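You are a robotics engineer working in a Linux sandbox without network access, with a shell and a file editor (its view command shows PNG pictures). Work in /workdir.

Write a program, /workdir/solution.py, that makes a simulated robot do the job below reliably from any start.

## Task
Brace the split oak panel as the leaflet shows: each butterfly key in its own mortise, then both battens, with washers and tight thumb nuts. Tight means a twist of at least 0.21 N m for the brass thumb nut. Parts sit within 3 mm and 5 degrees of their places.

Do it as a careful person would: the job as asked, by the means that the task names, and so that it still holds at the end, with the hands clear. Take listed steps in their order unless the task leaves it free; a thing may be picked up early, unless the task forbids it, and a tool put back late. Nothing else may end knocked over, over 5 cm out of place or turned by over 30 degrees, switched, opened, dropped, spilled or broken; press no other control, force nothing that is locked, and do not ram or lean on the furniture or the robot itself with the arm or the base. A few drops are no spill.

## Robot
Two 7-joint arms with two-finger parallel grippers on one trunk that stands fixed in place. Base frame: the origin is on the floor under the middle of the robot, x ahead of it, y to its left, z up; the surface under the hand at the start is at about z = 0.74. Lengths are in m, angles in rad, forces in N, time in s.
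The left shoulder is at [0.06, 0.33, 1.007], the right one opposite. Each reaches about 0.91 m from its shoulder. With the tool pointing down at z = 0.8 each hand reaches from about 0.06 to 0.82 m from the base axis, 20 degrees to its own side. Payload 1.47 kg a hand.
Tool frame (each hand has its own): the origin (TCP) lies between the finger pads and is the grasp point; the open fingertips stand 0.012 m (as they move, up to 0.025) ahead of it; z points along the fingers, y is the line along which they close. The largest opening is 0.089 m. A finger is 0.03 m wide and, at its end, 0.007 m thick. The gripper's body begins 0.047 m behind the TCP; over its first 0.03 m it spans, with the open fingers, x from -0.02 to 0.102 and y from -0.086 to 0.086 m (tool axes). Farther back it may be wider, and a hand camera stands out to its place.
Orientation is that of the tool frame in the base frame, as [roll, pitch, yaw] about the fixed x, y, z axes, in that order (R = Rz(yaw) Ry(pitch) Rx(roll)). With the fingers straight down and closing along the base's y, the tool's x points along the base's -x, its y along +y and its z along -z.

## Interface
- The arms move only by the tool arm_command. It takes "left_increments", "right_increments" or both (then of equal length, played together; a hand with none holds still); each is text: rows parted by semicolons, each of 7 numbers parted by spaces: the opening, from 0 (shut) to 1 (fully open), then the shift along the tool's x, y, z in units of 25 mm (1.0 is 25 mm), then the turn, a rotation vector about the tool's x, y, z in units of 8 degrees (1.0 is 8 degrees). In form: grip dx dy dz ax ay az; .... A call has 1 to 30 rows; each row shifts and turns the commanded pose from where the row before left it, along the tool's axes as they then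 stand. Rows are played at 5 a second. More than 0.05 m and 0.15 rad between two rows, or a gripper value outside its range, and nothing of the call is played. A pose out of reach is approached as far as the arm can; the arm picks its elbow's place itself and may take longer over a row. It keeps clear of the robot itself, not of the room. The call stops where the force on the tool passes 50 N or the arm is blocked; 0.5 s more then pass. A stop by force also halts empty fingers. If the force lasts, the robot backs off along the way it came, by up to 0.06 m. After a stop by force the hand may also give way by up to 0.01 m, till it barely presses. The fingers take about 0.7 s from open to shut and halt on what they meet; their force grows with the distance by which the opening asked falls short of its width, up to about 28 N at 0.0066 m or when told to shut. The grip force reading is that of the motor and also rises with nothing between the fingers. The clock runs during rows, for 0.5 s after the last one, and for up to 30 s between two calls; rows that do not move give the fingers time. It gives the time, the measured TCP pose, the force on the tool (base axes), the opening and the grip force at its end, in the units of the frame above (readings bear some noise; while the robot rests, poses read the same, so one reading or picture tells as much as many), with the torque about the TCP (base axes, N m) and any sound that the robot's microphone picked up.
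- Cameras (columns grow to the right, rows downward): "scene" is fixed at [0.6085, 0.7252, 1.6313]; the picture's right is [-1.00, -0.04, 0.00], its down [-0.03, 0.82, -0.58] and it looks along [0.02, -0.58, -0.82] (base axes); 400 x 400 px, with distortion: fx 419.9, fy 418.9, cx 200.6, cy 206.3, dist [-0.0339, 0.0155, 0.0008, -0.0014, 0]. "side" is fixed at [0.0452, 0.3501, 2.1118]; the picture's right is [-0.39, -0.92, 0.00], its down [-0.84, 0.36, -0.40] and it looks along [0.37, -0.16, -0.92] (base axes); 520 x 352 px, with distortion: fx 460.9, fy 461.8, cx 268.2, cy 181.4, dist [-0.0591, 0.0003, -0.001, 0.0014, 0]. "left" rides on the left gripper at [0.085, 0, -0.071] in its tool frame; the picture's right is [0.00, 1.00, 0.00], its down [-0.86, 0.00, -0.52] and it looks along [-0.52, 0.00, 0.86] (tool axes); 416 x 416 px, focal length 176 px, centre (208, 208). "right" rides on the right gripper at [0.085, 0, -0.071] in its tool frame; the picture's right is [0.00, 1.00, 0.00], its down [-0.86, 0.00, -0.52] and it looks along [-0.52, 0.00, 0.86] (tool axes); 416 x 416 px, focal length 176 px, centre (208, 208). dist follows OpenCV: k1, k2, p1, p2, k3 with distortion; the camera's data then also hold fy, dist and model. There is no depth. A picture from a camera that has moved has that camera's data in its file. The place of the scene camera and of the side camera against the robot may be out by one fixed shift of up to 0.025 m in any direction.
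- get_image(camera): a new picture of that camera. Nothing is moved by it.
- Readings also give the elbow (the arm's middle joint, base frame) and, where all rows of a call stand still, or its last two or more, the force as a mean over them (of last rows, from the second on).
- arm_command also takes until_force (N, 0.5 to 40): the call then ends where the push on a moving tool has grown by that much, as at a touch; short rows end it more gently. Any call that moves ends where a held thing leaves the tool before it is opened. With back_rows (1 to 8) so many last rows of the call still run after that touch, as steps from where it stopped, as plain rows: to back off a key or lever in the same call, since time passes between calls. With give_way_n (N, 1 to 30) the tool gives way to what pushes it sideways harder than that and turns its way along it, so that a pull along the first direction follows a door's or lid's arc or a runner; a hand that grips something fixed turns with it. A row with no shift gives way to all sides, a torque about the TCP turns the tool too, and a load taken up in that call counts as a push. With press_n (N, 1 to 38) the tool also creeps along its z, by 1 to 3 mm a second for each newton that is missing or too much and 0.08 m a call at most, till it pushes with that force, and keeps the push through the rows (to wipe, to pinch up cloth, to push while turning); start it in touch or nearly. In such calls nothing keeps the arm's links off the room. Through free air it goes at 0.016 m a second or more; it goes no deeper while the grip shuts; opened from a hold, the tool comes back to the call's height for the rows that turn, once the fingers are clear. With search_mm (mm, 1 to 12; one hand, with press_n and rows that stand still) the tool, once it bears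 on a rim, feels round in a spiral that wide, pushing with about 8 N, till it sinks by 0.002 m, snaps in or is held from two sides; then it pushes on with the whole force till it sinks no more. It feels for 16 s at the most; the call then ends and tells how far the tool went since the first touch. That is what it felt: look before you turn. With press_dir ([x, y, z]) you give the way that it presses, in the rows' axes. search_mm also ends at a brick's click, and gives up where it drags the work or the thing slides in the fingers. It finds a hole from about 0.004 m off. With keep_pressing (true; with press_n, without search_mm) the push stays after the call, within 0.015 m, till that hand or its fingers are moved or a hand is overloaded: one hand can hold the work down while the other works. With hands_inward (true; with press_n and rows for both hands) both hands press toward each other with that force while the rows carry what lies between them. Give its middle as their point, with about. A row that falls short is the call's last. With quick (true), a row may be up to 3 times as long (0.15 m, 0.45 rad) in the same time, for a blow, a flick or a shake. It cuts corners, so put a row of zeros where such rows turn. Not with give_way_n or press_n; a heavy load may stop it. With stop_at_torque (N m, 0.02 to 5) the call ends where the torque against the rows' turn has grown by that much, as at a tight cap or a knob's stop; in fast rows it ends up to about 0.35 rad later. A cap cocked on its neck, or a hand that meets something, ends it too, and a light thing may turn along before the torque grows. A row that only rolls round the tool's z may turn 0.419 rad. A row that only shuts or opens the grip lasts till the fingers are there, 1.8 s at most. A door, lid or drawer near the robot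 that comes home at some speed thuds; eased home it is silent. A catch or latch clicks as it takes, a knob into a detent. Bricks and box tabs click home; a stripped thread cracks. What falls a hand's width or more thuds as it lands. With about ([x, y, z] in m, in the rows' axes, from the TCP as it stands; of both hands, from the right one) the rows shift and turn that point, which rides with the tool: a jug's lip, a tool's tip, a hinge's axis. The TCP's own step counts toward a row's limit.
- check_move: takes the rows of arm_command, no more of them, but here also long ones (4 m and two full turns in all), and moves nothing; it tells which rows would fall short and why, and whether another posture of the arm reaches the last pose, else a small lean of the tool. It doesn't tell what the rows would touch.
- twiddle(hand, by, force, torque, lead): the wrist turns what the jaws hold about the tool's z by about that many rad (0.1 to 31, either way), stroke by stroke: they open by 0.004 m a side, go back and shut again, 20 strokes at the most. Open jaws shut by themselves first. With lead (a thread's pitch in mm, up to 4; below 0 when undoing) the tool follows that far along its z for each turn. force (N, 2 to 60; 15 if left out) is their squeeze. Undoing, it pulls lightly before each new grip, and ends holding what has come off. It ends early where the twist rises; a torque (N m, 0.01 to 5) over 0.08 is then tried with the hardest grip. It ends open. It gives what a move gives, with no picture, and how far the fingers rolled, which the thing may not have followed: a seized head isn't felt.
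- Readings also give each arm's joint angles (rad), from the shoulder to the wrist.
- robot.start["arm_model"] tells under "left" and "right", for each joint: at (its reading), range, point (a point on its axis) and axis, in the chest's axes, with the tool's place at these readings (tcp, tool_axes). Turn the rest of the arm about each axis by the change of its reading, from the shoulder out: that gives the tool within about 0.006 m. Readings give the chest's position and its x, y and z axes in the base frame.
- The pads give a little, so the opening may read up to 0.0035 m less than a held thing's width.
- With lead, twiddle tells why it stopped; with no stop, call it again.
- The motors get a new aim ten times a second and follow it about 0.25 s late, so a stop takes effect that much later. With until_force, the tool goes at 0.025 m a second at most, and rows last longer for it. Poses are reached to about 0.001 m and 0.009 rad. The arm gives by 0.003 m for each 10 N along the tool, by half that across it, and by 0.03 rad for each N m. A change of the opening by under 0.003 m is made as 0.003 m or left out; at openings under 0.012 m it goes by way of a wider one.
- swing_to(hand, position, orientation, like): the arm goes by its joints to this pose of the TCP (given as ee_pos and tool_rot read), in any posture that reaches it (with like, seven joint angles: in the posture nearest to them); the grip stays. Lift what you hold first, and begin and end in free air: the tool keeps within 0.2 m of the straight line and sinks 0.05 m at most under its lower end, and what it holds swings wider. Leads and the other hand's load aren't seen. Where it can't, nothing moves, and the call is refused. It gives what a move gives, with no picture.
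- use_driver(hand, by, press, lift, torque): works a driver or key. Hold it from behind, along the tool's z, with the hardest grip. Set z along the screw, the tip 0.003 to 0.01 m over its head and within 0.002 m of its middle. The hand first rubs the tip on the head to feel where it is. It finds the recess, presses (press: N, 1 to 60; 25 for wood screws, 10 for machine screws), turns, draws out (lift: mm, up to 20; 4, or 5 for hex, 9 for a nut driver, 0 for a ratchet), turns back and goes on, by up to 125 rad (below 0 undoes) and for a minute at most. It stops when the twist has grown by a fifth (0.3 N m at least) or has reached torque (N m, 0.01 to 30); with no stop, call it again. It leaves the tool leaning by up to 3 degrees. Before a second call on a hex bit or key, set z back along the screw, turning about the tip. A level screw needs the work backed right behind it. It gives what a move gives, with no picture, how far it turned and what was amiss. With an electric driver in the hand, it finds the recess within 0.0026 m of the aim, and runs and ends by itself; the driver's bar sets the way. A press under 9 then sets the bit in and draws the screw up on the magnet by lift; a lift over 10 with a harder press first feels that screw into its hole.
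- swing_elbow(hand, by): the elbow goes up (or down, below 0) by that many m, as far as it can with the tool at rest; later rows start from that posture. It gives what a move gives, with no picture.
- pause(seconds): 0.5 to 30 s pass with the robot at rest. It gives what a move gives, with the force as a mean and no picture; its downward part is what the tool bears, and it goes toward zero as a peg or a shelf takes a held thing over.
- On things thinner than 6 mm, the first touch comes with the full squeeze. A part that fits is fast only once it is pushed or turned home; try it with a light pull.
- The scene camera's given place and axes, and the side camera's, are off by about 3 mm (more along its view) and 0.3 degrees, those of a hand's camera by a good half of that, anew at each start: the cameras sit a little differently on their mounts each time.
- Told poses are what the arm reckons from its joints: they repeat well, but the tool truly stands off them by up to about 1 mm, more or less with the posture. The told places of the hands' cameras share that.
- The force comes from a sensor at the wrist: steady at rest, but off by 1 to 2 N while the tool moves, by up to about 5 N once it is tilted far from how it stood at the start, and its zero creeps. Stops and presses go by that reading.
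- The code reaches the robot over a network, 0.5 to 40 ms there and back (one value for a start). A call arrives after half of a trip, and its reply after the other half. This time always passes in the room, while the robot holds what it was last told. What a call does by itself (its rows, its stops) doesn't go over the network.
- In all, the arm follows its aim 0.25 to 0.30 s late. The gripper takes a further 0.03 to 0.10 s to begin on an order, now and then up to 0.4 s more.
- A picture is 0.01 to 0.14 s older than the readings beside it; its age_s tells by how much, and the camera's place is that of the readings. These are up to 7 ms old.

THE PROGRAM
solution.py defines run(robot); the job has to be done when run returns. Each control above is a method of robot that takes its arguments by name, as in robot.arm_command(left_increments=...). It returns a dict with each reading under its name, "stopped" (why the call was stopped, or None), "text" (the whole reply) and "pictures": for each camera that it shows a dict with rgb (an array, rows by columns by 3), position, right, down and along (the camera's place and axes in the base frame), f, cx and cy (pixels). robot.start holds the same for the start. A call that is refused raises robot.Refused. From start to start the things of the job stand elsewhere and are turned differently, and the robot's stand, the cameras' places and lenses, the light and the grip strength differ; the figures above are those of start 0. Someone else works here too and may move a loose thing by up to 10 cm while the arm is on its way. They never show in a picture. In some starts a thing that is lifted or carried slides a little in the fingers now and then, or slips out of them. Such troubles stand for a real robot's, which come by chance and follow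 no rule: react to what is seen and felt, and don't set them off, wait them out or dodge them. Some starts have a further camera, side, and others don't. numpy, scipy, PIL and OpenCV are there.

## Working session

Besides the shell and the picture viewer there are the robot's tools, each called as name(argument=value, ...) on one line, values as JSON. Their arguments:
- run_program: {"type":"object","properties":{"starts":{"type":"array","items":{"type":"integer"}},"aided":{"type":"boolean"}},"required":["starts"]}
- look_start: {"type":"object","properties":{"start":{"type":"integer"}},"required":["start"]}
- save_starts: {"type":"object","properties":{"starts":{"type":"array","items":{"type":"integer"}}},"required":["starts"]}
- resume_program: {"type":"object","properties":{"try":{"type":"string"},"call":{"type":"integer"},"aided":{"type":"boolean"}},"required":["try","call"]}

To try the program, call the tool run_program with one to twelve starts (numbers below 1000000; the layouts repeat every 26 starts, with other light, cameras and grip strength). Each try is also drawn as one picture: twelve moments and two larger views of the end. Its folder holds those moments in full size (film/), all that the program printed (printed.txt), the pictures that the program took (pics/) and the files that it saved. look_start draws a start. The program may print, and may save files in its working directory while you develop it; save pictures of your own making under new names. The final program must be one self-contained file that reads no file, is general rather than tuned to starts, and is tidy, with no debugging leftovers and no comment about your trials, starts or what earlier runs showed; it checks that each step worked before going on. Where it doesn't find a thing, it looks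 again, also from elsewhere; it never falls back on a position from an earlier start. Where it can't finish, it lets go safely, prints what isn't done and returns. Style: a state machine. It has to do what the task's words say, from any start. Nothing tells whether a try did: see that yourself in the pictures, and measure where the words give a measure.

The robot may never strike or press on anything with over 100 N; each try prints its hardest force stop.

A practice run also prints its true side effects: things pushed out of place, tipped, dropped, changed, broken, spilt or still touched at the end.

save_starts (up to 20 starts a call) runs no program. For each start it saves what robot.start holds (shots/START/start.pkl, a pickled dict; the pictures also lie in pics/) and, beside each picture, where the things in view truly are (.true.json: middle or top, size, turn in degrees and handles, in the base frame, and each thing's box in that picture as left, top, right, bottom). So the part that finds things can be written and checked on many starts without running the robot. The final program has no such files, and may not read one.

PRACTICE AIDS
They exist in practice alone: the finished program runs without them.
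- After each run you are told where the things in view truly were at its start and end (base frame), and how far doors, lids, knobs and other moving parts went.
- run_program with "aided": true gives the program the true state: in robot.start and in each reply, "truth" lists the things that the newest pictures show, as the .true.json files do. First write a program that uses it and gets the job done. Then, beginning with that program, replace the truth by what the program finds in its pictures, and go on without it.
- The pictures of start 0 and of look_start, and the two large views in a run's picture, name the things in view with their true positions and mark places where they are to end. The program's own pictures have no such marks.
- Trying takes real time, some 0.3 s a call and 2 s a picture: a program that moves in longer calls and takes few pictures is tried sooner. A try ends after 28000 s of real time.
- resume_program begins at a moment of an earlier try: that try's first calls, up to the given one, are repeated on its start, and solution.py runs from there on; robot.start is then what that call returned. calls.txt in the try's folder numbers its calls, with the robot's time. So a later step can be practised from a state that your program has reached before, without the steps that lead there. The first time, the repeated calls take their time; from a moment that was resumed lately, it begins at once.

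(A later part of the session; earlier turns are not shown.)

```bash
cd /workdir && cat src/f_search.py; cat dev/log.py
```

```text
# --------------------------------------------------------------------------- parts that lie anyhow

class Palette:
    """The colours that the parts have in this light, learned from pictures of them."""
    BINS = np.array([24, 48, 48])
    LOWEST, STEP = np.float32([-2.6, -0.6, -1.1]), np.float32([0.15, 0.025, 0.04])

    def __init__(self):
        self.counts = {kind: np.zeros(self.BINS, np.float32) for kind in ("key", "batten", "washer", "nut")}

    def codes(self, view):
        cells = np.clip(((view.tint - view.cast - self.LOWEST) / self.STEP).astype(int), 0, self.BINS - 1)
        return np.ravel_multi_index(tuple(np.moveaxis(cells, -1, 0)), self.BINS)

    def count(self, codes):
        return np.bincount(codes, minlength=self.BINS.prod()).reshape(self.BINS).astype(np.float32)

    def learn(self, view, parts):
        codes = self.codes(view)
        for part in parts:
            if unit(view.camera[:3, 3] - part.frame[:3, 3])[2] > 0.55:
                inside = np.zeros_like(view.clear)
                for z in np.linspace(part.shape.collar, part.shape.height, 6):
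                    rim = view.project(apply(part.frame, at_height(outline(part.shape), z)))
                    cv2.fillPoly(inside, [np.round(rim * 16).astype(np.int32)], 1, shift=4)
                inside = cv2.erode(inside, np.ones((5, 5))) & view.clear
                self.counts[part.shape.kind] += self.count(codes[inside > 0])

    def chances(self, views, kind):
        """For each pixel of these views, how likely it is to show a part of this kind."""
        codes = [self.codes(view) for view in views]
        own = gaussian_filter(self.counts[kind], (1.5, 1.0, 1.0))
        every = sum(self.count(code[view.clear > 0]) for code, view in zip(codes, views))
        every = gaussian_filter(every, (1.0, 0.6, 0.6))
        own, every = own / (own.sum() + 1), every / (every.sum() + 1)
        return [(own / (own + every + 1e-5)).ravel()[code] for code in codes]


def stances(shape):
    """The turns that bring a part from upright to each way in which it can stand."""
    quarter = math.pi / 2
    turns = [(0.0, 0.0, 0.0), (quarter, 0.0, 0.0)]
    turns += {"nut": [(2 * quarter, 0.0, 0.0)], "key": [(0.0, quarter, 0.0)]}.get(shape.kind, [])
    return [pose(turn=turn) for turn in turns]


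class Silhouettes:
    """Rates poses of a part by how well its outline parts its own colour from the rest in some views."""

    def __init__(self, views, shape, palette):
        self.views, self.shape = views, shape
        self.chances = palette.chances(views, shape.kind)
        edges = part_edges(shape, 0.018 if shape is BATTEN else 0.007)
        outer = ~edges.creases & (np.sum(edges.points[:, :2] * edges.normals[:, :2], axis=1) > 0)
        for middle in bores(shape):
            outer &= np.linalg.norm(edges.points[:, :2] - middle, axis=1) > shape.bore
        self.points, self.faces = edges.points[outer], (edges.normals[outer], edges.others[outer])

    def rate(self, frames, blur):
        """From 0 to 1 for each frame; the blur, in metres, sets how near a miss still counts."""
        total, weights = 0.0, 0.05 * len(self.points)
        outward = unit(sum(self.faces))
        tangents = unit(np.cross(*self.faces)).T
        probes = np.vstack([self.points - outward * min(1.5 * blur, 0.004), self.points + outward * 2 * blur])
        probes = np.float32(np.column_stack([probes, np.ones(len(probes))]).T)
        for view, chance in zip(self.views, self.chances):
            local = np.float32((np.linalg.inv(view.camera) @ frames)[:, :3])
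            eye = -np.einsum("nij,ni->nj", local[:, :, :3], local[:, :, 3])
            front, other = (eye @ faces.T > np.sum(faces * self.points, axis=1) for faces in self.faces)
            weight = (front != other) * np.sqrt(np.maximum(1 - (unit(eye) @ tangents) ** 2, 0))
            x, y, depth = np.moveaxis(local @ probes, 1, 0)
            scale = np.float32(view.focal) / np.maximum(depth, 0.01)
            size = blur * view.focal / np.median(np.linalg.norm(eye, axis=1))
            layers = np.dstack([cv2.GaussianBlur(chance, (0, 0), size * 0.6), view.clear.astype(np.float32)])
            columns, rows = np.float32(view.centre[0] + x * scale), np.float32(view.centre[1] + y * scale)
            inner, outer = np.split(cv2.remap(layers, columns, rows, cv2.INTER_LINEAR), 2, axis=1)
            weight = weight * inner[..., 1] * outer[..., 1]
            total = total + np.sum(weight * inner[..., 0] * (1 - outer[..., 0]), axis=1)
            weights = weights + weight.sum(axis=1)
        return total / weights

    def spots(self, relief, grid):
        """The places on a grid where the views agree on the part's colour: the likeliest first."""
        points = grid.points(0.0)
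        floor = WORK_AREA.values(relief.heights, points)
        best = 0.0
        for share in (0.4, 0.9):
            points[..., 2] = floor + share * self.shape.height
            votes, weights = 0.0, 0.1
            for view, chance in zip(self.views, self.chances):
                weight = view.sees(points) * unit(view.camera[:3, 3] - points)[..., 2] ** 2
                votes, weights = votes + weight * view.sample(chance, view.project(points)), weights + weight
            best = np.maximum(best, votes / weights * (WORK_AREA.values(relief.tent, points) < 0.005))
        heat = cv2.GaussianBlur(np.float32(best ** 2), (0, 0), self.shape.length / 4 / grid.cell)
        rows, columns = np.nonzero((heat == cv2.dilate(heat, np.ones((9, 9)))) & (heat > 0.02))
        order = np.argsort(-heat[rows, columns])
        return [grid.place(row, column) for row, column in zip(rows[order], columns[order])]

    def rest(self, frames, relief):
        """Let parts in these frames down, or up, till they touch what is under them."""
        points = self.points @ np.swapaxes(frames[..., :3, :3], -1, -2) + frames[..., None, :3, 3]
        frames[..., 2, 3] += np.max(WORK_AREA.values(relief.floor, points) - points[..., 2], axis=-1)

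    def climb(self, spot, relief, stance=None):
        """Try many ways for the part to lie round a spot, level in a stance or else anyhow, and improve on the best."""
        shape, random = self.shape, np.random.default_rng(1)
        level = stance is not None
        count, tries = (1500, 300) if level else (8000, 1600)
        turns = Rotation.from_rotvec(random.uniform(0, 2 * math.pi, (count, 1)) * UP)
        if not level:
            steepest = min(1.5, 0.1 / shape.length)
            turns = turns * Rotation.from_euler("YX", random.uniform(-1, 1, (count, 2)) * [steepest, math.pi])
        frames = np.tile(stance if level else np.eye(4), (count, 1, 1))
        frames[:, :3, :3] = turns.as_matrix() @ frames[:, :3, :3]
        middles = spot + random.normal(size=(count, 2)) * (0.003 + shape.length / 10)
        frames[:, :2, 3] = middles - frames[:, :2, :3] @ shape.middle
        self.rest(frames, relief)
        scores = self.rate(frames, 0.004)
        radii = np.array([math.hypot(shape.width, shape.height), shape.length, shape.length]) / 2
        for keep, step in zip(np.repeat([150, 75, 40, 20, 10, 6, 4], 2), np.repeat([4, 3, 3, 2, 1.4, 1, 0.6], 2) / 1000):
            frames = frames[np.argsort(-scores)[:keep]]
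            size = (len(frames), tries // len(frames) + 3)
            noise = random.normal(size=(*size, 6)) * step * (random.random((*size, 6)) < 0.6)
            noise[:, 1::3, 0] *= shape.length / shape.width
            noise[:, 0] = 0.0
            turns = noise[..., 3:] / radii
            if level:
                turns = noise[..., 5:] / radii[2] * stance[2, :3]
            moves = np.tile(np.eye(4), (*size, 1, 1))
            moves[..., :3, :3] = Rotation.from_rotvec(turns.reshape(-1, 3)).as_matrix().reshape(*size, 3, 3)
            moves[..., :3, 3] = noise[..., :3] + shape.middle - moves[..., :3, :3] @ shape.middle
            children = frames[:, None] @ moves
            if level or step > 0.0025:
                self.rest(children, relief)
            rated = self.rate(children.reshape(-1, 4, 4), max(step, 0.0012)).reshape(size)
            frames, scores = children[np.arange(len(frames)), rated.argmax(axis=1)], rated.max(axis=1)
        return Part(shape, frames[scores.argmax()], scores.max())

    def search(self, spot, relief):
        """The part's likeliest pose round a spot. Its inner edges decide between poses of like outline."""
        shape, found = self.shape, []
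        guesses = [self.climb(spot, relief, stance) for stance in stances(shape)] + [self.climb(spot, relief)]
        guesses.append(Part(shape, turned_over(guesses[-1]), guesses[-1].score))
        for guess in guesses:
            level = guess not in guesses[-2:]
            turns = 0.002 + 0.1 * (np.abs(guess.frame[2, :3]) if level else np.ones(3))
            fit = fit_pose(self.views, part_edges(shape), guess.frame, (0.002, 0.002, 0.002, *turns), (4, 3, 2))
            score = self.rate(fit.frame[None], 0.0012)[0]
            found.append((fit.match + 0.5 * score + 0.07 * level, Part(shape, fit.frame, score * fit.match, True)))
        return levelled(max(found, key=lambda each: each[0])[1], relief)


def turned_over(part):
    return part.frame @ pose(2 * part.shape.middle, (math.pi, 0.0, 0.0))


def turned_about_middle(part, turn):
    middle = apply(part.frame, part.shape.middle)
    return replace(part, frame=pose(middle, turn) @ pose(-middle) @ part.frame)


def squared_up(part):
    """The part turned into the nearest way in which it can stand."""
    sides = np.vstack([part.frame[:3, :3].T, -part.frame[:3, :3].T])
    top = sides[np.argmax(sides[:, 2])]
    return turned_about_middle(part, unit(np.cross(top, UP)) * angle_between(top, UP))


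def lying(part):
    """The part as it will come to lie once it is let go just over the table."""
    square = squared_up(part)
    return replace(square, frame=raised(square.frame, TABLE_Z - square.corners()[:, 2].min()))


def levelled(part, relief):
    """The same part in its plainest frame, and standing squarely on what is under it if it very nearly does."""
    if part.tilt > math.pi / 2 and not part.shape.collar:
        part = replace(part, frame=turned_over(part))
    if part.shape.round:
        part = replace(part, frame=part.frame @ flat(0, 0, 0, math.atan2(part.frame[2, 1], part.frame[2, 0])))
    square = squared_up(part)
    if np.abs(square.corners() - part.corners())[:, 2].max() > 0.0018:
        return part
    core = apply(square.frame, 0.8 * part_points(part.shape) + 0.2 * part.shape.middle)
    gap = square.corners()[:, 2].min() - WORK_AREA.values(relief.floor, core).max()
    return replace(square, frame=raised(square.frame, -gap if abs(gap) < 0.003 else 0.0))
import pickle as _pickle, sys as _sys, re as _re, time as _time
np.set_printoptions(precision=1,suppress=True,linewidth=200)
_count=[0]; _L=open('log.txt','w'); _T=[0.0]; _N=[0]; _JOB=[None]; _SEEN={}
def _log(*a): _L.write('%6.1f #%d '%(_T[0],_N[0])+' '.join(str(x) for x in a)+'\n'); _L.flush()
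_print=print
def print(*a): _print('%.0f'%_T[0],*[str(x)[:130] for x in a]); _log('PRINT',*a)
def _six(A,B):
    d=np.linalg.inv(A)@B; return np.r_[d[:3,3],Rotation.from_matrix(d[:3,:3]).as_rotvec()]*1000
def _state():
    f=_sys._getframe(1)
    while f and f.f_code.co_name.upper() not in State.__members__: f=f.f_back
    return f.f_code.co_name if f else 'x'
_look=Hand.look
def _logged_look(self):
    v=_look(self)
    tag=_state()+('D' if _sys._getframe(1).f_code.co_name=='look_from' else '')
    J=_JOB[0]
    _pickle.dump(dict(png=cv2.imencode('.png',v.rgb.astype(np.uint8))[1],f=v.focal,cx=208.,cy=208.,tool=v.tool,opening=v.opening,mount=v.mount,cast=v.cast,hand=self.name,t=self.readings['t'],truth=self.readings.get('truth'),
        panel=J and J.panel,leaflet=J and J.leaflet,held=self.held and (self.held.shape.name,self.held.frame),place=J and J.place and J.place.name,done=J and [p.name for p in J.places if p.done],part=J and J.part and (J.part.shape.name,J.part.frame)),open('v_%03d_%s_%s.pkl'%(_count[0],self.name[0],tag),'wb'))
    _log('  look',_count[0],tag); v.number=_count[0]; _count[0]+=1
    return v
Hand.look=_logged_look
_call=Hand.call
def _logged_call(self,control,**k):
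    j0=self.read('joint angles'); p0=self.tool; t0=self.readings['t']
    r=_call(self,control,**k); _N[0]+=1; _T[0]=self.readings['t']
    if control.startswith('swing'): _log('    SWING',self.name[0],control,np.round(j0,2).tolist(),'->',np.round(self.read('joint angles'),2).tolist(),'tool moved',_six(p0,self.tool)[:3],r['stopped'],'%.1fs'%(_T[0]-t0)); return r
    if control!='get_image':
        opt={a:b for a,b in k.items() if 'increments' not in a and a not in('press_dir','hand')}
        if control=='arm_command' and _sys._getframe(2).f_code.co_name=='go' and _sys._getframe(2).f_locals.get('_') is not None: _log('    RETRY go from',p0[:3,3]*1000,'to',self.tool[:3,3]*1000,'goal',_sys._getframe(2).f_locals['goals'][-1][:3,3]*1000)
        short=_re.findall(r'fell short[^\n]*|[^\n]*(?:first touch|sound|rolled|search)[^\n]*',r['text'])
        if opt or r['stopped'] or short or _sys._getframe(2).f_code.co_name=='open_to':
            _log('   ',self.name[0],control[:7],opt,'pos',self.tool[:3,3]*1000,'w %.1f'%(self.opening*1000),'F',self.read('ft_force'),'Tz %.3f'%self.read('wrist_torque')[2],'yaw %.3f'%yaw_and_lean(self.tool)[0],'j7 %.2f'%self.turn,'STOP '+r['stopped'][:70] if r['stopped'] else '',[s[:160] for s in short] or '')
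    return r
Hand.call=_logged_call
_fit_pose=fit_pose
def fit_pose(views,edges,frame,*a,**k):
    r=_fit_pose(views,edges,frame,*a,**k); n=_sys._getframe(1).f_code.co_name
    if n!='search': _log('  fit',n,_six(frame,r.frame),'match %.2f seen %.2f'%(r.match,r.seen))
    return r
def _parts(tr): return [(t['name'].split()[-1][:3]+t['name'][0],*[round(c*1000) for c in t['centre']],t['yaw'],t.get('tilt')) for t in tr or [] if any(k in t['name'] for k in('key','batten','washer','thumb'))]
def _near(J,kind,at):
    return sorted([p for p in _parts(J.hand.readings.get('truth')) if p[0][:3]==kind[:3]],key=lambda p:np.linalg.norm(p[1:3]-np.array(at[:2])*1000))[:1]
def _pd(p): return '%s %s tilt %.0f yaw %.0f sc %.2f'%(p.shape.name,apply(p.frame,p.shape.middle)*1000,np.degrees(p.tilt),np.degrees(heading(p.frame)),p.score)
_search=Silhouettes.search
def _logged_search(self,spot,relief):
    p=_search(self,spot,relief); _log('  found',_pd(p),'truth',_near(_JOB[0],p.shape.kind,p.position)); return p
Silhouettes.search=_logged_search
_shows=Job.shows
def _logged_shows(self,views,part):
    r=_shows(self,views,part); _log('  shows %.2f'%r,part.shape.name,apply(part.frame,part.shape.middle)*1000,'truth',_near(self,part.shape.kind,part.position)); return r
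Job.shows=_logged_shows
def _dump(J,name):
    P=lambda p: p and (p.shape.name,p.frame,p.inspected)
    _pickle.dump(dict(state=name,panel=J.panel,leaflet=J.leaflet,bare=cv2.imencode('.png',(J.bare*255).astype(np.uint8))[1],loose=[P(p) for p in J.loose],strangers=[P(p) for p in J.strangers],done=[p.done for p in J.places],hand=J.hand and J.hand.name,
        palette=J.palette and {k:v.astype(np.uint16) for k,v in J.palette.counts.items()},last_seen=J.last_seen,leads=J.leads,failed=J.failed_grips,fit_tries=J.fit_tries,
        hands={n:(h.mount,P(h.held),h.held_width,h.grip,h.cast) for n,h in J.hands.items()},part=P(J.part),place=J.place and J.place.name,readings={k:v for k,v in J.hands['left'].readings.items() if k.startswith(('left_','right_'))}),__import__('gzip').open('s_%04d_%s.pkl.gz'%(_N[0],name),'wb',1))
def _gd(g,part):
    yaw,lean=yaw_and_lean(g.tool); l=lean@g.tool[:3,:3]; h=g.hold.squared(part,g.tool); p=apply(h,np.array(g.hold.point))
    ax=(part.frame[:3,:3]@g.hold.axis)@g.tool[:3,:3]
    return f'{g.hand[0]} w{g.hold.width*1000:.0f} t{l[1]:.2f} r{l[0]:.2f} skew{np.arccos(min(ax[1],1)):.2f} u{p[0]*1000:.0f} d{(fingertip(g.hold.width)-p[2])*1000:.1f} o{(g.opening-g.hold.width)*1000:.0f} c{g.cost:.2f} {g.place.name if g.place else "STAGE"}'
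def _wrap(name):
    f=getattr(Job,name)
    def g(self,*a,**k):
        _JOB[0]=self; c0=_time.process_time()
        if name in('recover','thread','choose','set_down'): _dump(self,name)
        _log(name.upper(),self.hand and self.hand.name,self.place.name if name in('fit','tighten','check') else '')
        try: r=f(self,*a,**k)
        finally:
            if name=='pick' and self.grip: _log('  grip',_pd(self.part),_gd(self.grip,self.part))
        if name=='survey': _log('  loose',[(p.shape.name[:7],*np.round(p.position,3).tolist(),round(float(p.score),2)) for p in self.loose],'strangers',[(p.shape.name[:7],*np.round(p.position,3).tolist(),round(float(p.score),2)) for p in self.strangers])
        if name=='calibrate': _log('  panel',self.panel[:3,3]*1000)
        if name=='search': _log('  leads',np.array(self.leads)*1000 if not self.leads else [(l*1000).round().tolist() for l in self.leads])
        if _time.process_time()-c0>8: _log('  CPU %.0f'%(_time.process_time()-c0))
        return r
    setattr(Job,name,g)
for _s in State:
    if _s is not State.DONE: _wrap(_s.name.lower())
_sighting=Job.sighting
def _logged_sighting(self,view,part):
    r=_sighting(self,view,part); _log('  sight',part.shape.name,r and ('%.2f'%r.score,(r.position-part.position)*1000)); return r
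Job.sighting=_logged_sighting
_settle=Hand.settle
def _logged_settle(self,goal,**k):
    _settle(self,goal,**k); _log('  settled',(self.tool[:3,3]-goal[:3,3])*1000,_six(goal,self.tool)[3:],'goal',goal[:3,3]*1000)
Hand.settle=_logged_settle
_go=Hand.go
def _logged_go(self,*goals,**k):
    try: _go(self,*goals,**k)
    except Setback:
        _log('  MISS',self.name,'at',self.tool[:3,3]*1000,'goal',goals[-1][:3,3]*1000,'miss %.3f %.2f'%self.miss(goals[-1]),'span %.3f turn %.2f'%wrist(self.name,goals[-1]),self.read('joint angles').round(2).tolist(),'|',' '.join(l for l in self.readings['text'].split('\n') if not _re.match(r'(left|right|chest|t:)',l))[:300]); raise
Hand.go=_logged_go
_tw=Hand.twist_up_to
def _logged_tw(self,twist):
    seen=[]; play=self.play
    def p(*a,**k): r=play(*a,**k); seen.append(round(self.twist*100)); return r
    self.play=p
    try: r=_tw(self,twist)
    finally: del self.play
    _log('  PROOF',r,'%.3f'%twist,seen); return r
Hand.twist_up_to=_logged_tw
_plan_landing=Job.plan_landing
def _logged_landing(self,lean):
    r=_plan_landing(self,lean); _log('  landing lean',np.round(lean,2).tolist(),r is not None and _pd(Part(self.hand.held.shape,r))); return r
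Job.plan_landing=_logged_landing
```

```bash
cd /workdir && sed -n 1,300p src/g_job.py
```

```text
# --------------------------------------------------------------------------- the job

class State(Enum):
    LOCATE = auto()         # find the panel and the leaflet
    CALIBRATE = auto()      # measure the panel and the hand cameras against each other
    SURVEY = auto()         # find the loose parts
    CHOOSE = auto()         # settle on the next part and the grip for it
    SEARCH = auto()         # look round for a part that is not where it should be
    INSPECT = auto()        # see from close by whether it lies at a likely spot, and how
    DRAG = auto()           # draw it out of a spot where the fingers cannot get round it
    PICK = auto()
    SET_DOWN = auto()       # lay the part where it can be gripped afresh
    FIT = auto()
    THREAD = auto()
    TIGHTEN = auto()
    CHECK = auto()
    RECOVER = auto()
    FINISH = auto()
    DONE = auto()


FAMILIES = ((KEYS, 0.002), ((BATTEN,), 0.003), ((WASHER,), 0.002), ((NUT,), 0.002))     # with the cell to search by
SURVEY_SPOTS = {"left": ((0.15, -0.08), (0.15, 0.10), (0.22, 0.29), (0.04, 0.30), (-0.18, 0.28), (-0.19, 0.0)),
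                "right": ((0.21, -0.28), (0.03, -0.29), (-0.18, -0.24))}     # from the panel's middle
LEAST_MATCH, LEAST_INSPECTED, LEAST_BETWEEN_FINGERS, LEAST_SEATED = 0.45, 0.25, 0.2, 0.4     # scores that count
MAX_SETBACKS, MAX_PICKS, MAX_SEARCH_ROUNDS = 25, 70, 4
STROKE, MAX_STROKES = 4.5, 14
DRAG_FORCE = 5.0
TWIST = 0.27                    # N m: what a nut is tightened with
PROOF_TWIST = TIGHT + 0.025     # and what it then has to stand


class Job:
    def __init__(self, robot):
        self.robot = robot
        readings = dict(robot.start)
        self.hands = {name: Hand(robot, name, readings) for name in SIDE}
        self.hand = self.hands["right"]     # the hand at work; the other waits at its side
        self.panel = self.leaflet = self.palette = None
        self.bare = np.zeros((WORK_AREA.rows, WORK_AREA.columns), np.float32)
        self.steps = leaflet_steps()
        self.loose = []                     # the parts that lie about
        self.strangers = []                 # things that look like parts but belong to other work
        self.part = self.grip = self.place = None
        self.sought = self.last_seen = None
        self.leads, self.failed_grips = [], []
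        self.setbacks = self.picks = self.search_rounds = self.fit_tries = 0

    def run(self, state=State.LOCATE):
        while state is not State.DONE:
            try:
                state = getattr(self, state.name.lower())()
            except Setback as setback:
                print(f"{state.name.lower()}: {setback}")
                self.setbacks += 1
                state = (State.DONE if state is State.FINISH else
                         State.FINISH if self.setbacks > MAX_SETBACKS else State.RECOVER)

    # ----------------------------------------------------------------------- what is known

    @property
    def places(self):
        return [place for step in self.steps for place in step]

    @property
    def fitted(self):
        return [Part(place.shape, self.panel @ place.seat) for place in self.places if place.done]

    @property
    def open_mortises(self):
        return [place.shape for place in self.steps[0] if not place.done]

    @property
    def next_places(self):
        """The open places of the leaflet's first unfinished step."""
        for step in self.steps:
            if not all(place.done for place in step):
                return [place for place in step if not place.done]
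        return []

    def missing(self, shape):
        return (sum(place.shape is shape and not place.done for place in self.places)
                - sum(part.shape is shape for part in self.loose))

    def relief(self, but=None):
        parts = [part for part in self.loose if part is not but] + self.fitted
        return Relief(self.panel, self.leaflet, parts, self.bare)

    def table_only(self, view):
        bodies = [panel_corners(self.panel), panel_corners(self.panel, CRADLE_MARGIN)[4:]]
        bodies += [part.corners() for part in self.fitted]
        return view.without(bodies + ([] if self.leaflet is None else [leaflet_corners(self.leaflet)]))

    def silhouettes(self, views, shape):
        """Rates poses of a part in these views, leaving out the known things of its colour."""
        bodies = [part.corners(0.001) for part in self.loose + self.fitted + self.strangers
                  if part.shape.kind == shape.kind]
        if shape is NUT:
            bodies += [apply(stud, box_corners((-0.003, 0.003), (-0.003, 0.003), (0.001, -0.012)))
                       for stud in studs(self.panel)]
        if self.leaflet is not None:
            bodies.append(leaflet_corners(self.leaflet))
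        return Silhouettes([view.without(bodies) for view in views], shape, self.palette)

    def shows(self, views, part):
        return Silhouettes(views, part.shape, self.palette).rate(part.frame[None], 0.002)[0]

    # ----------------------------------------------------------------------- moving about

    def travel(self, goal, opening=None):
        width = self.hand.opening if opening is None else opening
        self.hand.go(*self.relief().route(self.hand, goal, width), opening=opening)
        self.hand.raise_elbow()
        self.hand.check_hold()

    def park(self):
        """Take the hand to its side, and the arm back to its rest posture even if it cannot go straight there."""
        try:
            self.travel(self.hand.rest)
        except Setback:
            if not self.hand.wound_up:
                raise
        self.hand.swing_to_rest()

    def use(self, name):
        """Work with this hand from now on."""
        if self.hand.name != name or self.hand.wound_up:
            self.park()
        self.hand = self.hands[name]

    def use_nearest(self, spot):
        self.use(min(SIDE, key=lambda name: distance(spot, SHOULDER[name]) - 0.06 * (name == self.hand.name)))

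    def look_from(self, *tools):
        """Pictures from those of these poses that are in reach once they are raised clear of everything."""
        relief, gripper = self.relief(), np.vstack([finger_points(MAX_OPENING), BODY_POINTS])
        views = []
        for tool in tools:
            tool = raised(tool, max(relief.headroom(tool, gripper), 0.0))
            if in_reach(self.hand.name, tool, slack=0.01):
                self.travel(tool, MAX_OPENING)
                views.append(self.hand.look())
        return views

    def look_down(self, spot, height):
        return self.look_from(overhead(self.hand.name, spot, height))

    def look_all_round(self, aside):
        views = []
        for name in sorted(SIDE, key=lambda name: name != self.hand.name):
            self.use(name)
            views += self.look_from(*(overhead(name, self.panel[:2, 3] + spot + aside, 0.26)
                                      for spot in SURVEY_SPOTS[name]))
        return views

    # ----------------------------------------------------------------------- getting one's bearings

    def locate(self):
        if self.setbacks == 0:
            views = [View(self.robot.start["pictures"][name], hand.tool, hand.opening)
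                     for name, hand in self.hands.items()]
        else:
            views = []
            for name, hand in self.hands.items():
                hand.swing_to_rest()
                hand.go(overhead(name, (0.45 + 0.05 * (self.setbacks % 3), 0.1 + 0.1 * SIDE[name]), 0.42))
                views.append(hand.look())
                hand.go(hand.rest)
        for hand in self.hands.values():
            hand.swing_to_rest()
        panel = next((panel for panel in map(find_panel, views) if panel is not None), None)
        if panel is None:
            raise Setback("the panel is not to be seen")
        self.panel, self.leaflet = panel, find_leaflet(views, panel)
        return State.CALIBRATE

    def calibrate(self):
        for name in ("right", "left"):
            self.use(name)
            away = self.panel[:2, 3] - SHOULDER[name][:2]
            spot = SHOULDER[name][:2] + unit(away) * min(np.linalg.norm(away), 0.62)
            views = self.look_from(*(tool_pose((*spot, self.panel[2, 3] + 0.15), bearing(name, spot) + math.pi + turn)
                                     for turn in (-1.3, 0.0, 1.3)), overhead(name, spot, 0.25))
            result = calibrate(views, self.panel, self.open_mortises) if len(views) > 2 else None
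            if result is None:
                raise Setback(f"the {name} camera's pictures of the panel do not agree")
            self.hand.mount, self.panel = result
            self.hand.cast = oak_tint(views, self.panel)
        return State.SURVEY

    def survey(self):
        views = self.look_all_round(0.0)
        leaflet = find_leaflet(views, self.panel)
        self.leaflet = self.leaflet if leaflet is None else leaflet
        views = [self.table_only(view) for view in views]
        self.bare = bare_table(views, self.panel, WORK_AREA)
        found = [part for shapes, cell in FAMILIES
                 for part in match(views, shapes, Grid.around(self.panel[:2, 3] + [0.03, 0.0], 0.39, 0.48, cell))]
        for part in sorted(found, key=lambda part: -part.score):
            if part.score < LEAST_MATCH or any(overlap(part, other) for other in self.loose + self.strangers):
                continue
            around = at_height(circle(0.06) + part.position, TABLE_Z)
            on_this_table = not part.shape.round or np.mean(WORK_AREA.values(self.bare, around)) > 0.25
            if on_this_table and self.missing(part.shape) > 0:
                self.loose.append(part)
            elif part.shape.round:
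                self.strangers.append(part)
        self.palette = Palette()
        for view in views:
            self.palette.learn(view, self.loose)
        return State.CHOOSE

    # ----------------------------------------------------------------------- finding a part again

    def search(self):
        """Gather the likeliest spots: first round where the part was last seen, then all over the table."""
        if self.leads:
            return State.INSPECT
        self.search_rounds += 1
        if self.search_rounds > MAX_SEARCH_ROUNDS:
            print(f"the {self.sought.name} is not to be found")
            return State.FINISH
        if self.last_seen is not None and self.search_rounds == 1:
            self.use_nearest(self.last_seen)
            outward = unit(self.last_seen - SHOULDER[self.hand.name][:2])
            views = self.look_from(*(overhead(self.hand.name, self.last_seen + by * outward, 0.28)
                                     for by in (0.0, -0.09)))
            grid = Grid.around(self.last_seen, 0.25, 0.25, 0.003)
        else:
            views = self.look_all_round(circle(0.08, 3)[self.search_rounds % 3] - [0.03, 0.0])
            grid = Grid.around(self.panel[:2, 3], 0.45, 0.58, 0.003)
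        if views:
            self.leads = self.silhouettes(views, self.sought).spots(self.relief(), grid)[:3]
        return State.SEARCH

    def inspect(self):
        spot = self.leads.pop(0)
        self.use_nearest(spot)
        name, height = self.hand.name, 0.16 if self.sought is BATTEN else 0.11
        turns = np.array([-2.2, -0.75, 0.75, 2.2]) * math.copysign(1, -self.hand.turn)
        views = self.look_from(overhead(name, spot, 0.19), *(close_up(name, spot, height, turn) for turn in turns))
        relief, half, found = self.relief(), 0.025 + self.sought.length / 4, []
        for shape in {place.shape for place in self.next_places if len(views) > 1}:
            silhouettes = self.silhouettes(views, shape)
            found += [silhouettes.search(near, relief)
                      for near in silhouettes.spots(relief, Grid.around(spot, half, half, 0.002))[:2]]
        part = max(found, key=lambda part: part.score, default=None)
        if part is None or part.score < LEAST_INSPECTED:
            return State.SEARCH
        self.leads, self.search_rounds = [], 0
        if self.missing(part.shape) <= 0:       # this one has been moved too
            self.loose = [other for other in self.loose if other.shape is not part.shape]
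        self.place = next((place for place in self.next_places if place.has(part, self.panel)), None)
        if self.place is None:
            self.loose.append(part)
        elif part.shape is NUT:
            return State.THREAD
        else:
            self.place.done = True
        return State.CHOOSE

    # ----------------------------------------------------------------------- fetching a part

    def plan_grip(self, part, names=tuple(SIDE), but=None):
        places = [place for place in self.next_places if place.shape is part.shape]
        return GripPlanner(part, self.relief(but=but or part), places, self.panel, self.failed_grips).plan(names)

    def choose(self):
        if not self.next_places or self.picks >= MAX_PICKS:
            return State.FINISH
        wanted = [place.shape for place in self.next_places]
        self.sought = next((shape for shape in wanted if self.missing(shape) > 0), None)
        if self.sought:
            return State.SEARCH
        options = [(self.plan_grip(part), part) for part in self.loose if part.shape in wanted]
        options = [(grip.cost + 0.3 * (grip.hand != self.hand.name) - 20 * part.inspected, grip, part)
                   for grip, part in options if grip]
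        if options:
            _, self.grip, self.part = min(options, key=lambda option: option[0])
            return State.PICK
        self.part = max((part for part in self.loose if part.shape in wanted), key=lambda part: part.inspected)
        if self.part.inspected:
            return State.DRAG
        self.take_up()
        self.leads = [self.last_seen]
        return State.CHOOSE

    def take_up(self):
        """From here on the part counts as missing, unless it is seen in its place or laid down again."""
        self.loose.remove(self.part)
        self.last_seen = self.part.position

    def drag(self):
        part = self.part
        self.picks += 1
        options = []
        for cost, name, tool, way in islice(drags(part, self.relief(but=part), self.failed_grips), 8):
            onward = self.plan_grip(replace(part, frame=pose(way) @ part.frame), but=part)
            options.append((cost + (onward.cost if onward else 10.0), name, tool, way))
        if not options:
```

```bash
cd /workdir && sed -n 301,560p src/g_job.py
```

```text
            self.take_up()
            raise Setback(f"there is no way to get at the {part.shape.name}")
        _, name, tool, way = min(options, key=lambda option: option[0])
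        self.failed_grips.append(tool)
        self.use(name)
        self.travel(raised(tool, 0.025), 0.0)
        self.take_up()
        if not self.hand.feel(-0.030, 3.0):
            raise Setback(f"the fingertips did not meet the {part.shape.name}")
        self.hand.press(DRAG_FORCE, way)
        self.hand.go(raised(self.hand.tool, 0.035))
        self.leads = [part.position + way[:2]]
        return State.CHOOSE

    def sighting(self, views, part):
        """The part as these views show it on the table near where it was last seen, or None."""
        half = part.shape.length / 2 + 0.025
        grid = Grid.around(part.position, half, half, 0.002 if part.shape is BATTEN else 0.001)
        found = match([self.table_only(view) for view in views], (part.shape,), grid)
        return next((other for other in found
                     if distance(other.position, part.position) < 0.015 and other.score > LEAST_MATCH), None)

    def pick(self):
        self.use(self.grip.hand)
        self.picks += 1
        hand, part, name = self.hand, self.part, self.part.shape.name
        if not part.inspected:
            seen = self.sighting(self.look_down(part.position, 0.19), part)
            part.frame = seen.frame if seen else part.frame
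            self.grip = seen and self.plan_grip(part, (hand.name,))
        grip = self.grip
        if grip:
            self.failed_grips.append(grip.tool)     # till it has worked
            self.travel(backed_off(grip.tool, HOVER), grip.opening)
        self.take_up()
        if not grip or not (part.inspected or self.shows([hand.look()], part) > LEAST_BETWEEN_FINGERS):
            raise Setback(f"the {name} does not lie as it did")
        hand.settle(backed_off(grip.tool, np.ptp(part.corners()[:, 2])), within=0.0006, tries=2)
        if hand.feel_to(grip.tool, 4.0):
            if hand.tool[2, 3] > grip.tool[2, 3] + 0.003:
                raise Setback(f"the fingers met something on their way down round the {name}")
            hand.go(backed_off(hand.tool, 0.001))
        hand.open_to(0.0)
        excess = hand.opening - grip.hold.width
        if excess < -0.004 or hand.opening > grip.opening - 0.003:
            raise Setback(f"the fingers closed to {hand.opening * 1000:.0f} mm, which is not the {name}")
        hand.held, hand.held_width = Part(part.shape, grip.hold.squared(part, hand.tool)), hand.opening
        hand.feel(0.012, 12.0)
        self.failed_grips.pop()
        self.place, self.fit_tries = grip.place if excess < 0.003 else None, 0
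        return State.FIT if self.place else State.SET_DOWN

    def landings(self, lean, spot):
        """The frames that the held part may have on a spot of the table, with the tool leaning so."""
        hand, held = self.hand, self.hand.held
        tool = FINGERS_DOWN @ pose(turn=lean)
        part = replace(held, frame=tool @ held.frame)
        fingers = apply(tool, finger_points(round(hand.held_width + RELEASE, 3)))
        foot = (*part.position, min(part.corners()[:, 2].min(), fingers[:, 2].min() - 0.0005))
        return [flat(*spot, yaw) @ pose(np.negative(foot)) @ part.frame for yaw in np.radians(np.arange(0, 360, 30))]

    def plan_landing(self, lean):
        """The frame to lay the held part down in that best suits the next grip, or None."""
        hand, held, relief = self.hand, self.hand.held, self.relief()
        spots = [spot for room in (0.06, 0.035, 0.01) for spot in sorted(
            relief.free_spots(held.shape.length / 2 + room),
            key=lambda spot: distance(spot, hand.tool[:3, 3]) + distance(spot, self.panel[:3, 3]))[::2]
            if 0.3 < distance(spot, SHOULDER["left"]) < 0.66]
        options = []
        for spot in spots:
            frames = self.landings(lean, spot)
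            for some in (frames[:4], frames[4:8], frames[8:]):
                cost, frame = best_landing(hand.name, held.frame, some, relief, hand.held_width + RELEASE)
                if frame is not None:
                    onward = self.plan_grip(levelled(lying(Part(held.shape, frame)), relief))
                    options.append((cost + (onward.cost if onward else 20.0) + 0.01 * len(options), frame))
            if len(options) >= 18:
                break
        return min(options, key=lambda option: option[0], default=(0.0, None))[1]

    def set_down(self):
        """Lay the held part on the bare table, as near upright as the tool can lean it."""
        hand, held = self.hand, self.hand.held
        lean = righting(held.shape, held.frame)[1]
        frames = (self.plan_landing(share * lean) for share in (1.0, 0.85, 0.6, 0.0))
        frame = next((frame for frame in frames if frame is not None), None)
        if frame is None:
            raise Setback(f"there is no free spot for the {held.shape.name}")
        self.travel(raised(frame @ np.linalg.inv(held.frame), 0.018))
        hand.feel(-0.026, 3.0)
        part = Part(held.shape, hand.tool @ held.frame)
        self.let_go()
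        if self.part.tilt < 0.01 and part.tilt < 0.05 and self.fit_tries == 0:
            self.loose.append(Part(held.shape, flat(*part.position, TABLE_Z, heading(part.frame))))
        else:
            self.last_seen, self.leads = part.position, [part.position]
        return State.CHOOSE

    def let_go(self):
        hand = self.hand
        hand.held = None
        hand.open_to(hand.opening + RELEASE)
        hand.go(backed_off(hand.tool, 0.035))

    # ----------------------------------------------------------------------- fitting it

    def measure_hold(self, view):
        """Fit the held part's frame to its edges in a picture. Flat pads leave it only a slide or a swing."""
        held = self.hand.held
        closing = np.abs(held.frame[1, :3])
        spread = (*np.array([0.002, 0.002, 0.0005]) * (1 - 0.85 * closing), *(0.004 + 0.016 * closing))
        fits = {slide: fit_pose([view], part_edges(held.shape), held.frame @ flat(0.0, 0.0, -slide), spread,
                                (5, 3, 2), in_hand=True) for slide in (0.0, 0.003, 0.006)}

        def merit(slide):       # a slide looks much like a shift to one side, of which there can be but little
            shift = np.linalg.inv(held.frame) @ fits[slide].frame[:, 3]
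            return fits[slide].match - 0.2 * (slide > 0) - 0.15 * (math.hypot(*shift[:2]) / 0.002) ** 2

        fit = fits[max(fits, key=merit)]
        if fit.match < 0.5:
            raise Setback(f"the {held.shape.name} has shifted in the fingers")
        held.frame = fit.frame

    def measure_panel(self, views):
        """The panel's frame as the arm reckons it in this posture."""
        held = self.hand.held
        views = [view.without([part.corners(0.002) for part in self.fitted + [Part(held.shape, view.tool @ held.frame)]])
                 for view in views]
        fit = fit_pose(views, panel_edges(self.open_mortises), self.panel,
                       (0.002, 0.002, 0.001, 0.002, 0.002, 0.01), (5, 3, 2), faint=0.6)
        if fit.match < 0.6:
            raise Setback("the panel is not where it was")
        self.panel = flat(*fit.frame[:2, 3], self.panel[2, 3], heading(fit.frame))

    def fit(self):
        hand, place, held = self.hand, self.place, self.hand.held
        self.fit_tries += 1
        _, frame = best_landing(hand.name, held.frame, same_ways(place.shape, self.panel @ place.seat),
                                self.relief(), hand.held_width + RELEASE)
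        if frame is None:
            return State.SET_DOWN
        seat = np.linalg.inv(self.panel) @ frame

        def over_seat(height):
            return raised(self.panel @ seat @ np.linalg.inv(held.frame), height)

        def height():
            return hand.tool[2, 3] - over_seat(0.0)[2, 3]

        self.travel(over_seat(place.entry + 0.035))
        views = [hand.look()]
        self.measure_hold(views[0])
        hand.go(over_seat(place.entry + 0.012))
        self.measure_panel(views + [hand.look()])
        hand.settle(over_seat(place.entry + 0.003))
        for _ in range(3):
            hand.feel(place.slide - height() - 0.003, 4.0, shift=0.003)
            if height() < place.slide + 0.0025:
                break
            hand.press(10.0, search_mm=3)
        hand.press(10.0)
        hand.check_hold()
        if height() > place.slide + 0.002:
            raise Setback(f"the {place.name} stops {(height() - place.slide) * 1000:.0f} mm short")
        self.last_seen = frame[:2, 3]
        if place.shape is NUT:
            return State.THREAD
        self.let_go()
        return State.CHECK

    def around_nut(self, height, turn):
        """The upright pose that grips a nut this high over its seat, with the wrist turned so far."""
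        x, y, z = (self.panel @ self.place.seat)[:3, 3]
        return tool_pose((x, y, z + height + 0.004 + fingertip(NUT.width)),
                         bearing(self.hand.name, (x, y)) + math.pi + turn)

    def regrip_nut(self, height, turn):
        hand = self.hand
        hand.open_to(NUT.width + RELEASE)
        hand.roll(hand.turn - turn)
        hand.settle(tool_pose(self.around_nut(height, turn)[:3, 3], yaw_and_lean(hand.tool)[0]), within=0.0006, tries=1)
        hand.open_to(0.0)
        if abs(hand.opening - NUT.width) > 0.003:
            raise Setback(f"the {self.place.name} is not between the fingers")

    def thread(self):
        """Run the nut down its stud, stroke by stroke under a light push, till it begins to bind."""
        if not self.hand.held:
            self.use(min(SIDE, key=lambda name: self.place.price(name, self.panel)))
            self.travel(self.around_nut(0.03, STROKE / 2), NUT.width + RELEASE)
        self.hand.held = None
        for stroke in range(MAX_STROKES):
            sunk = stroke * STROKE / (2 * math.pi) * THREAD_PITCH_MM / 1000
            self.regrip_nut(max(self.place.slide - sunk, 0.0), STROKE / 2)
            if self.hand.roll(STROKE, press_n=4.0, stop_at_torque=0.1):
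                return State.TIGHTEN
        raise Setback(f"the {self.place.name} does not take its thread")

    def tighten(self):
        """Tighten the nut, and prove by the wrist's reading that it sits on its stud and stands the twist."""
        hand = self.hand
        for _ in range(4):
            self.regrip_nut(0.0, 0.0)
            hand.call("twiddle", hand=hand.name, by=3.0, force=25, torque=TWIST, lead=THREAD_PITCH_MM)
            unloaded = hand.twist
            self.regrip_nut(0.0, 0.0)
            if hand.twist_up_to(unloaded + PROOF_TWIST):
                self.place.done, self.last_seen = True, None
                self.let_go()
                return State.CHOOSE
        raise Setback(f"the {self.place.name} does not get tight")

    def check(self):
        part = Part(self.place.shape, self.panel @ self.place.seat)
        if self.shows([self.hand.look(), *self.look_down(part.position, 0.20)], part) < LEAST_SEATED:
            raise Setback(f"the {self.place.name} is not to be seen in its place")
        self.place.done, self.last_seen = True, None
        return State.CHOOSE

    # ----------------------------------------------------------------------- setbacks and the end

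    def recover(self):
        hand = self.hand
        if self.palette is None:
            return State.LOCATE
        if hand.held:
            self.last_seen = Part(hand.held.shape, hand.tool @ hand.held.frame).position
        low = hand.tool[2, 3] < self.panel[2, 3] + STUD_HEIGHT + 0.035
        if hand.holding and not (low and hand.feel(0.045, 20.0)):
            self.use(hand.name)
            return State.FIT if self.place and self.fit_tries < 2 else State.SET_DOWN
        if low or hand.held:
            self.let_go()
        return State.CHOOSE

    def finish(self):
        for place in self.places:
            if not place.done:
                print(f"not done: the {place.name}")
        if self.hand.holding:
            self.hand.feel(TABLE_Z - self.hand.tool[2, 3], 3.0, shift=0.01)
        if self.panel is not None:
            self.let_go()
            self.park()
        return State.DONE


def run(robot):
    Job(robot).run()
```

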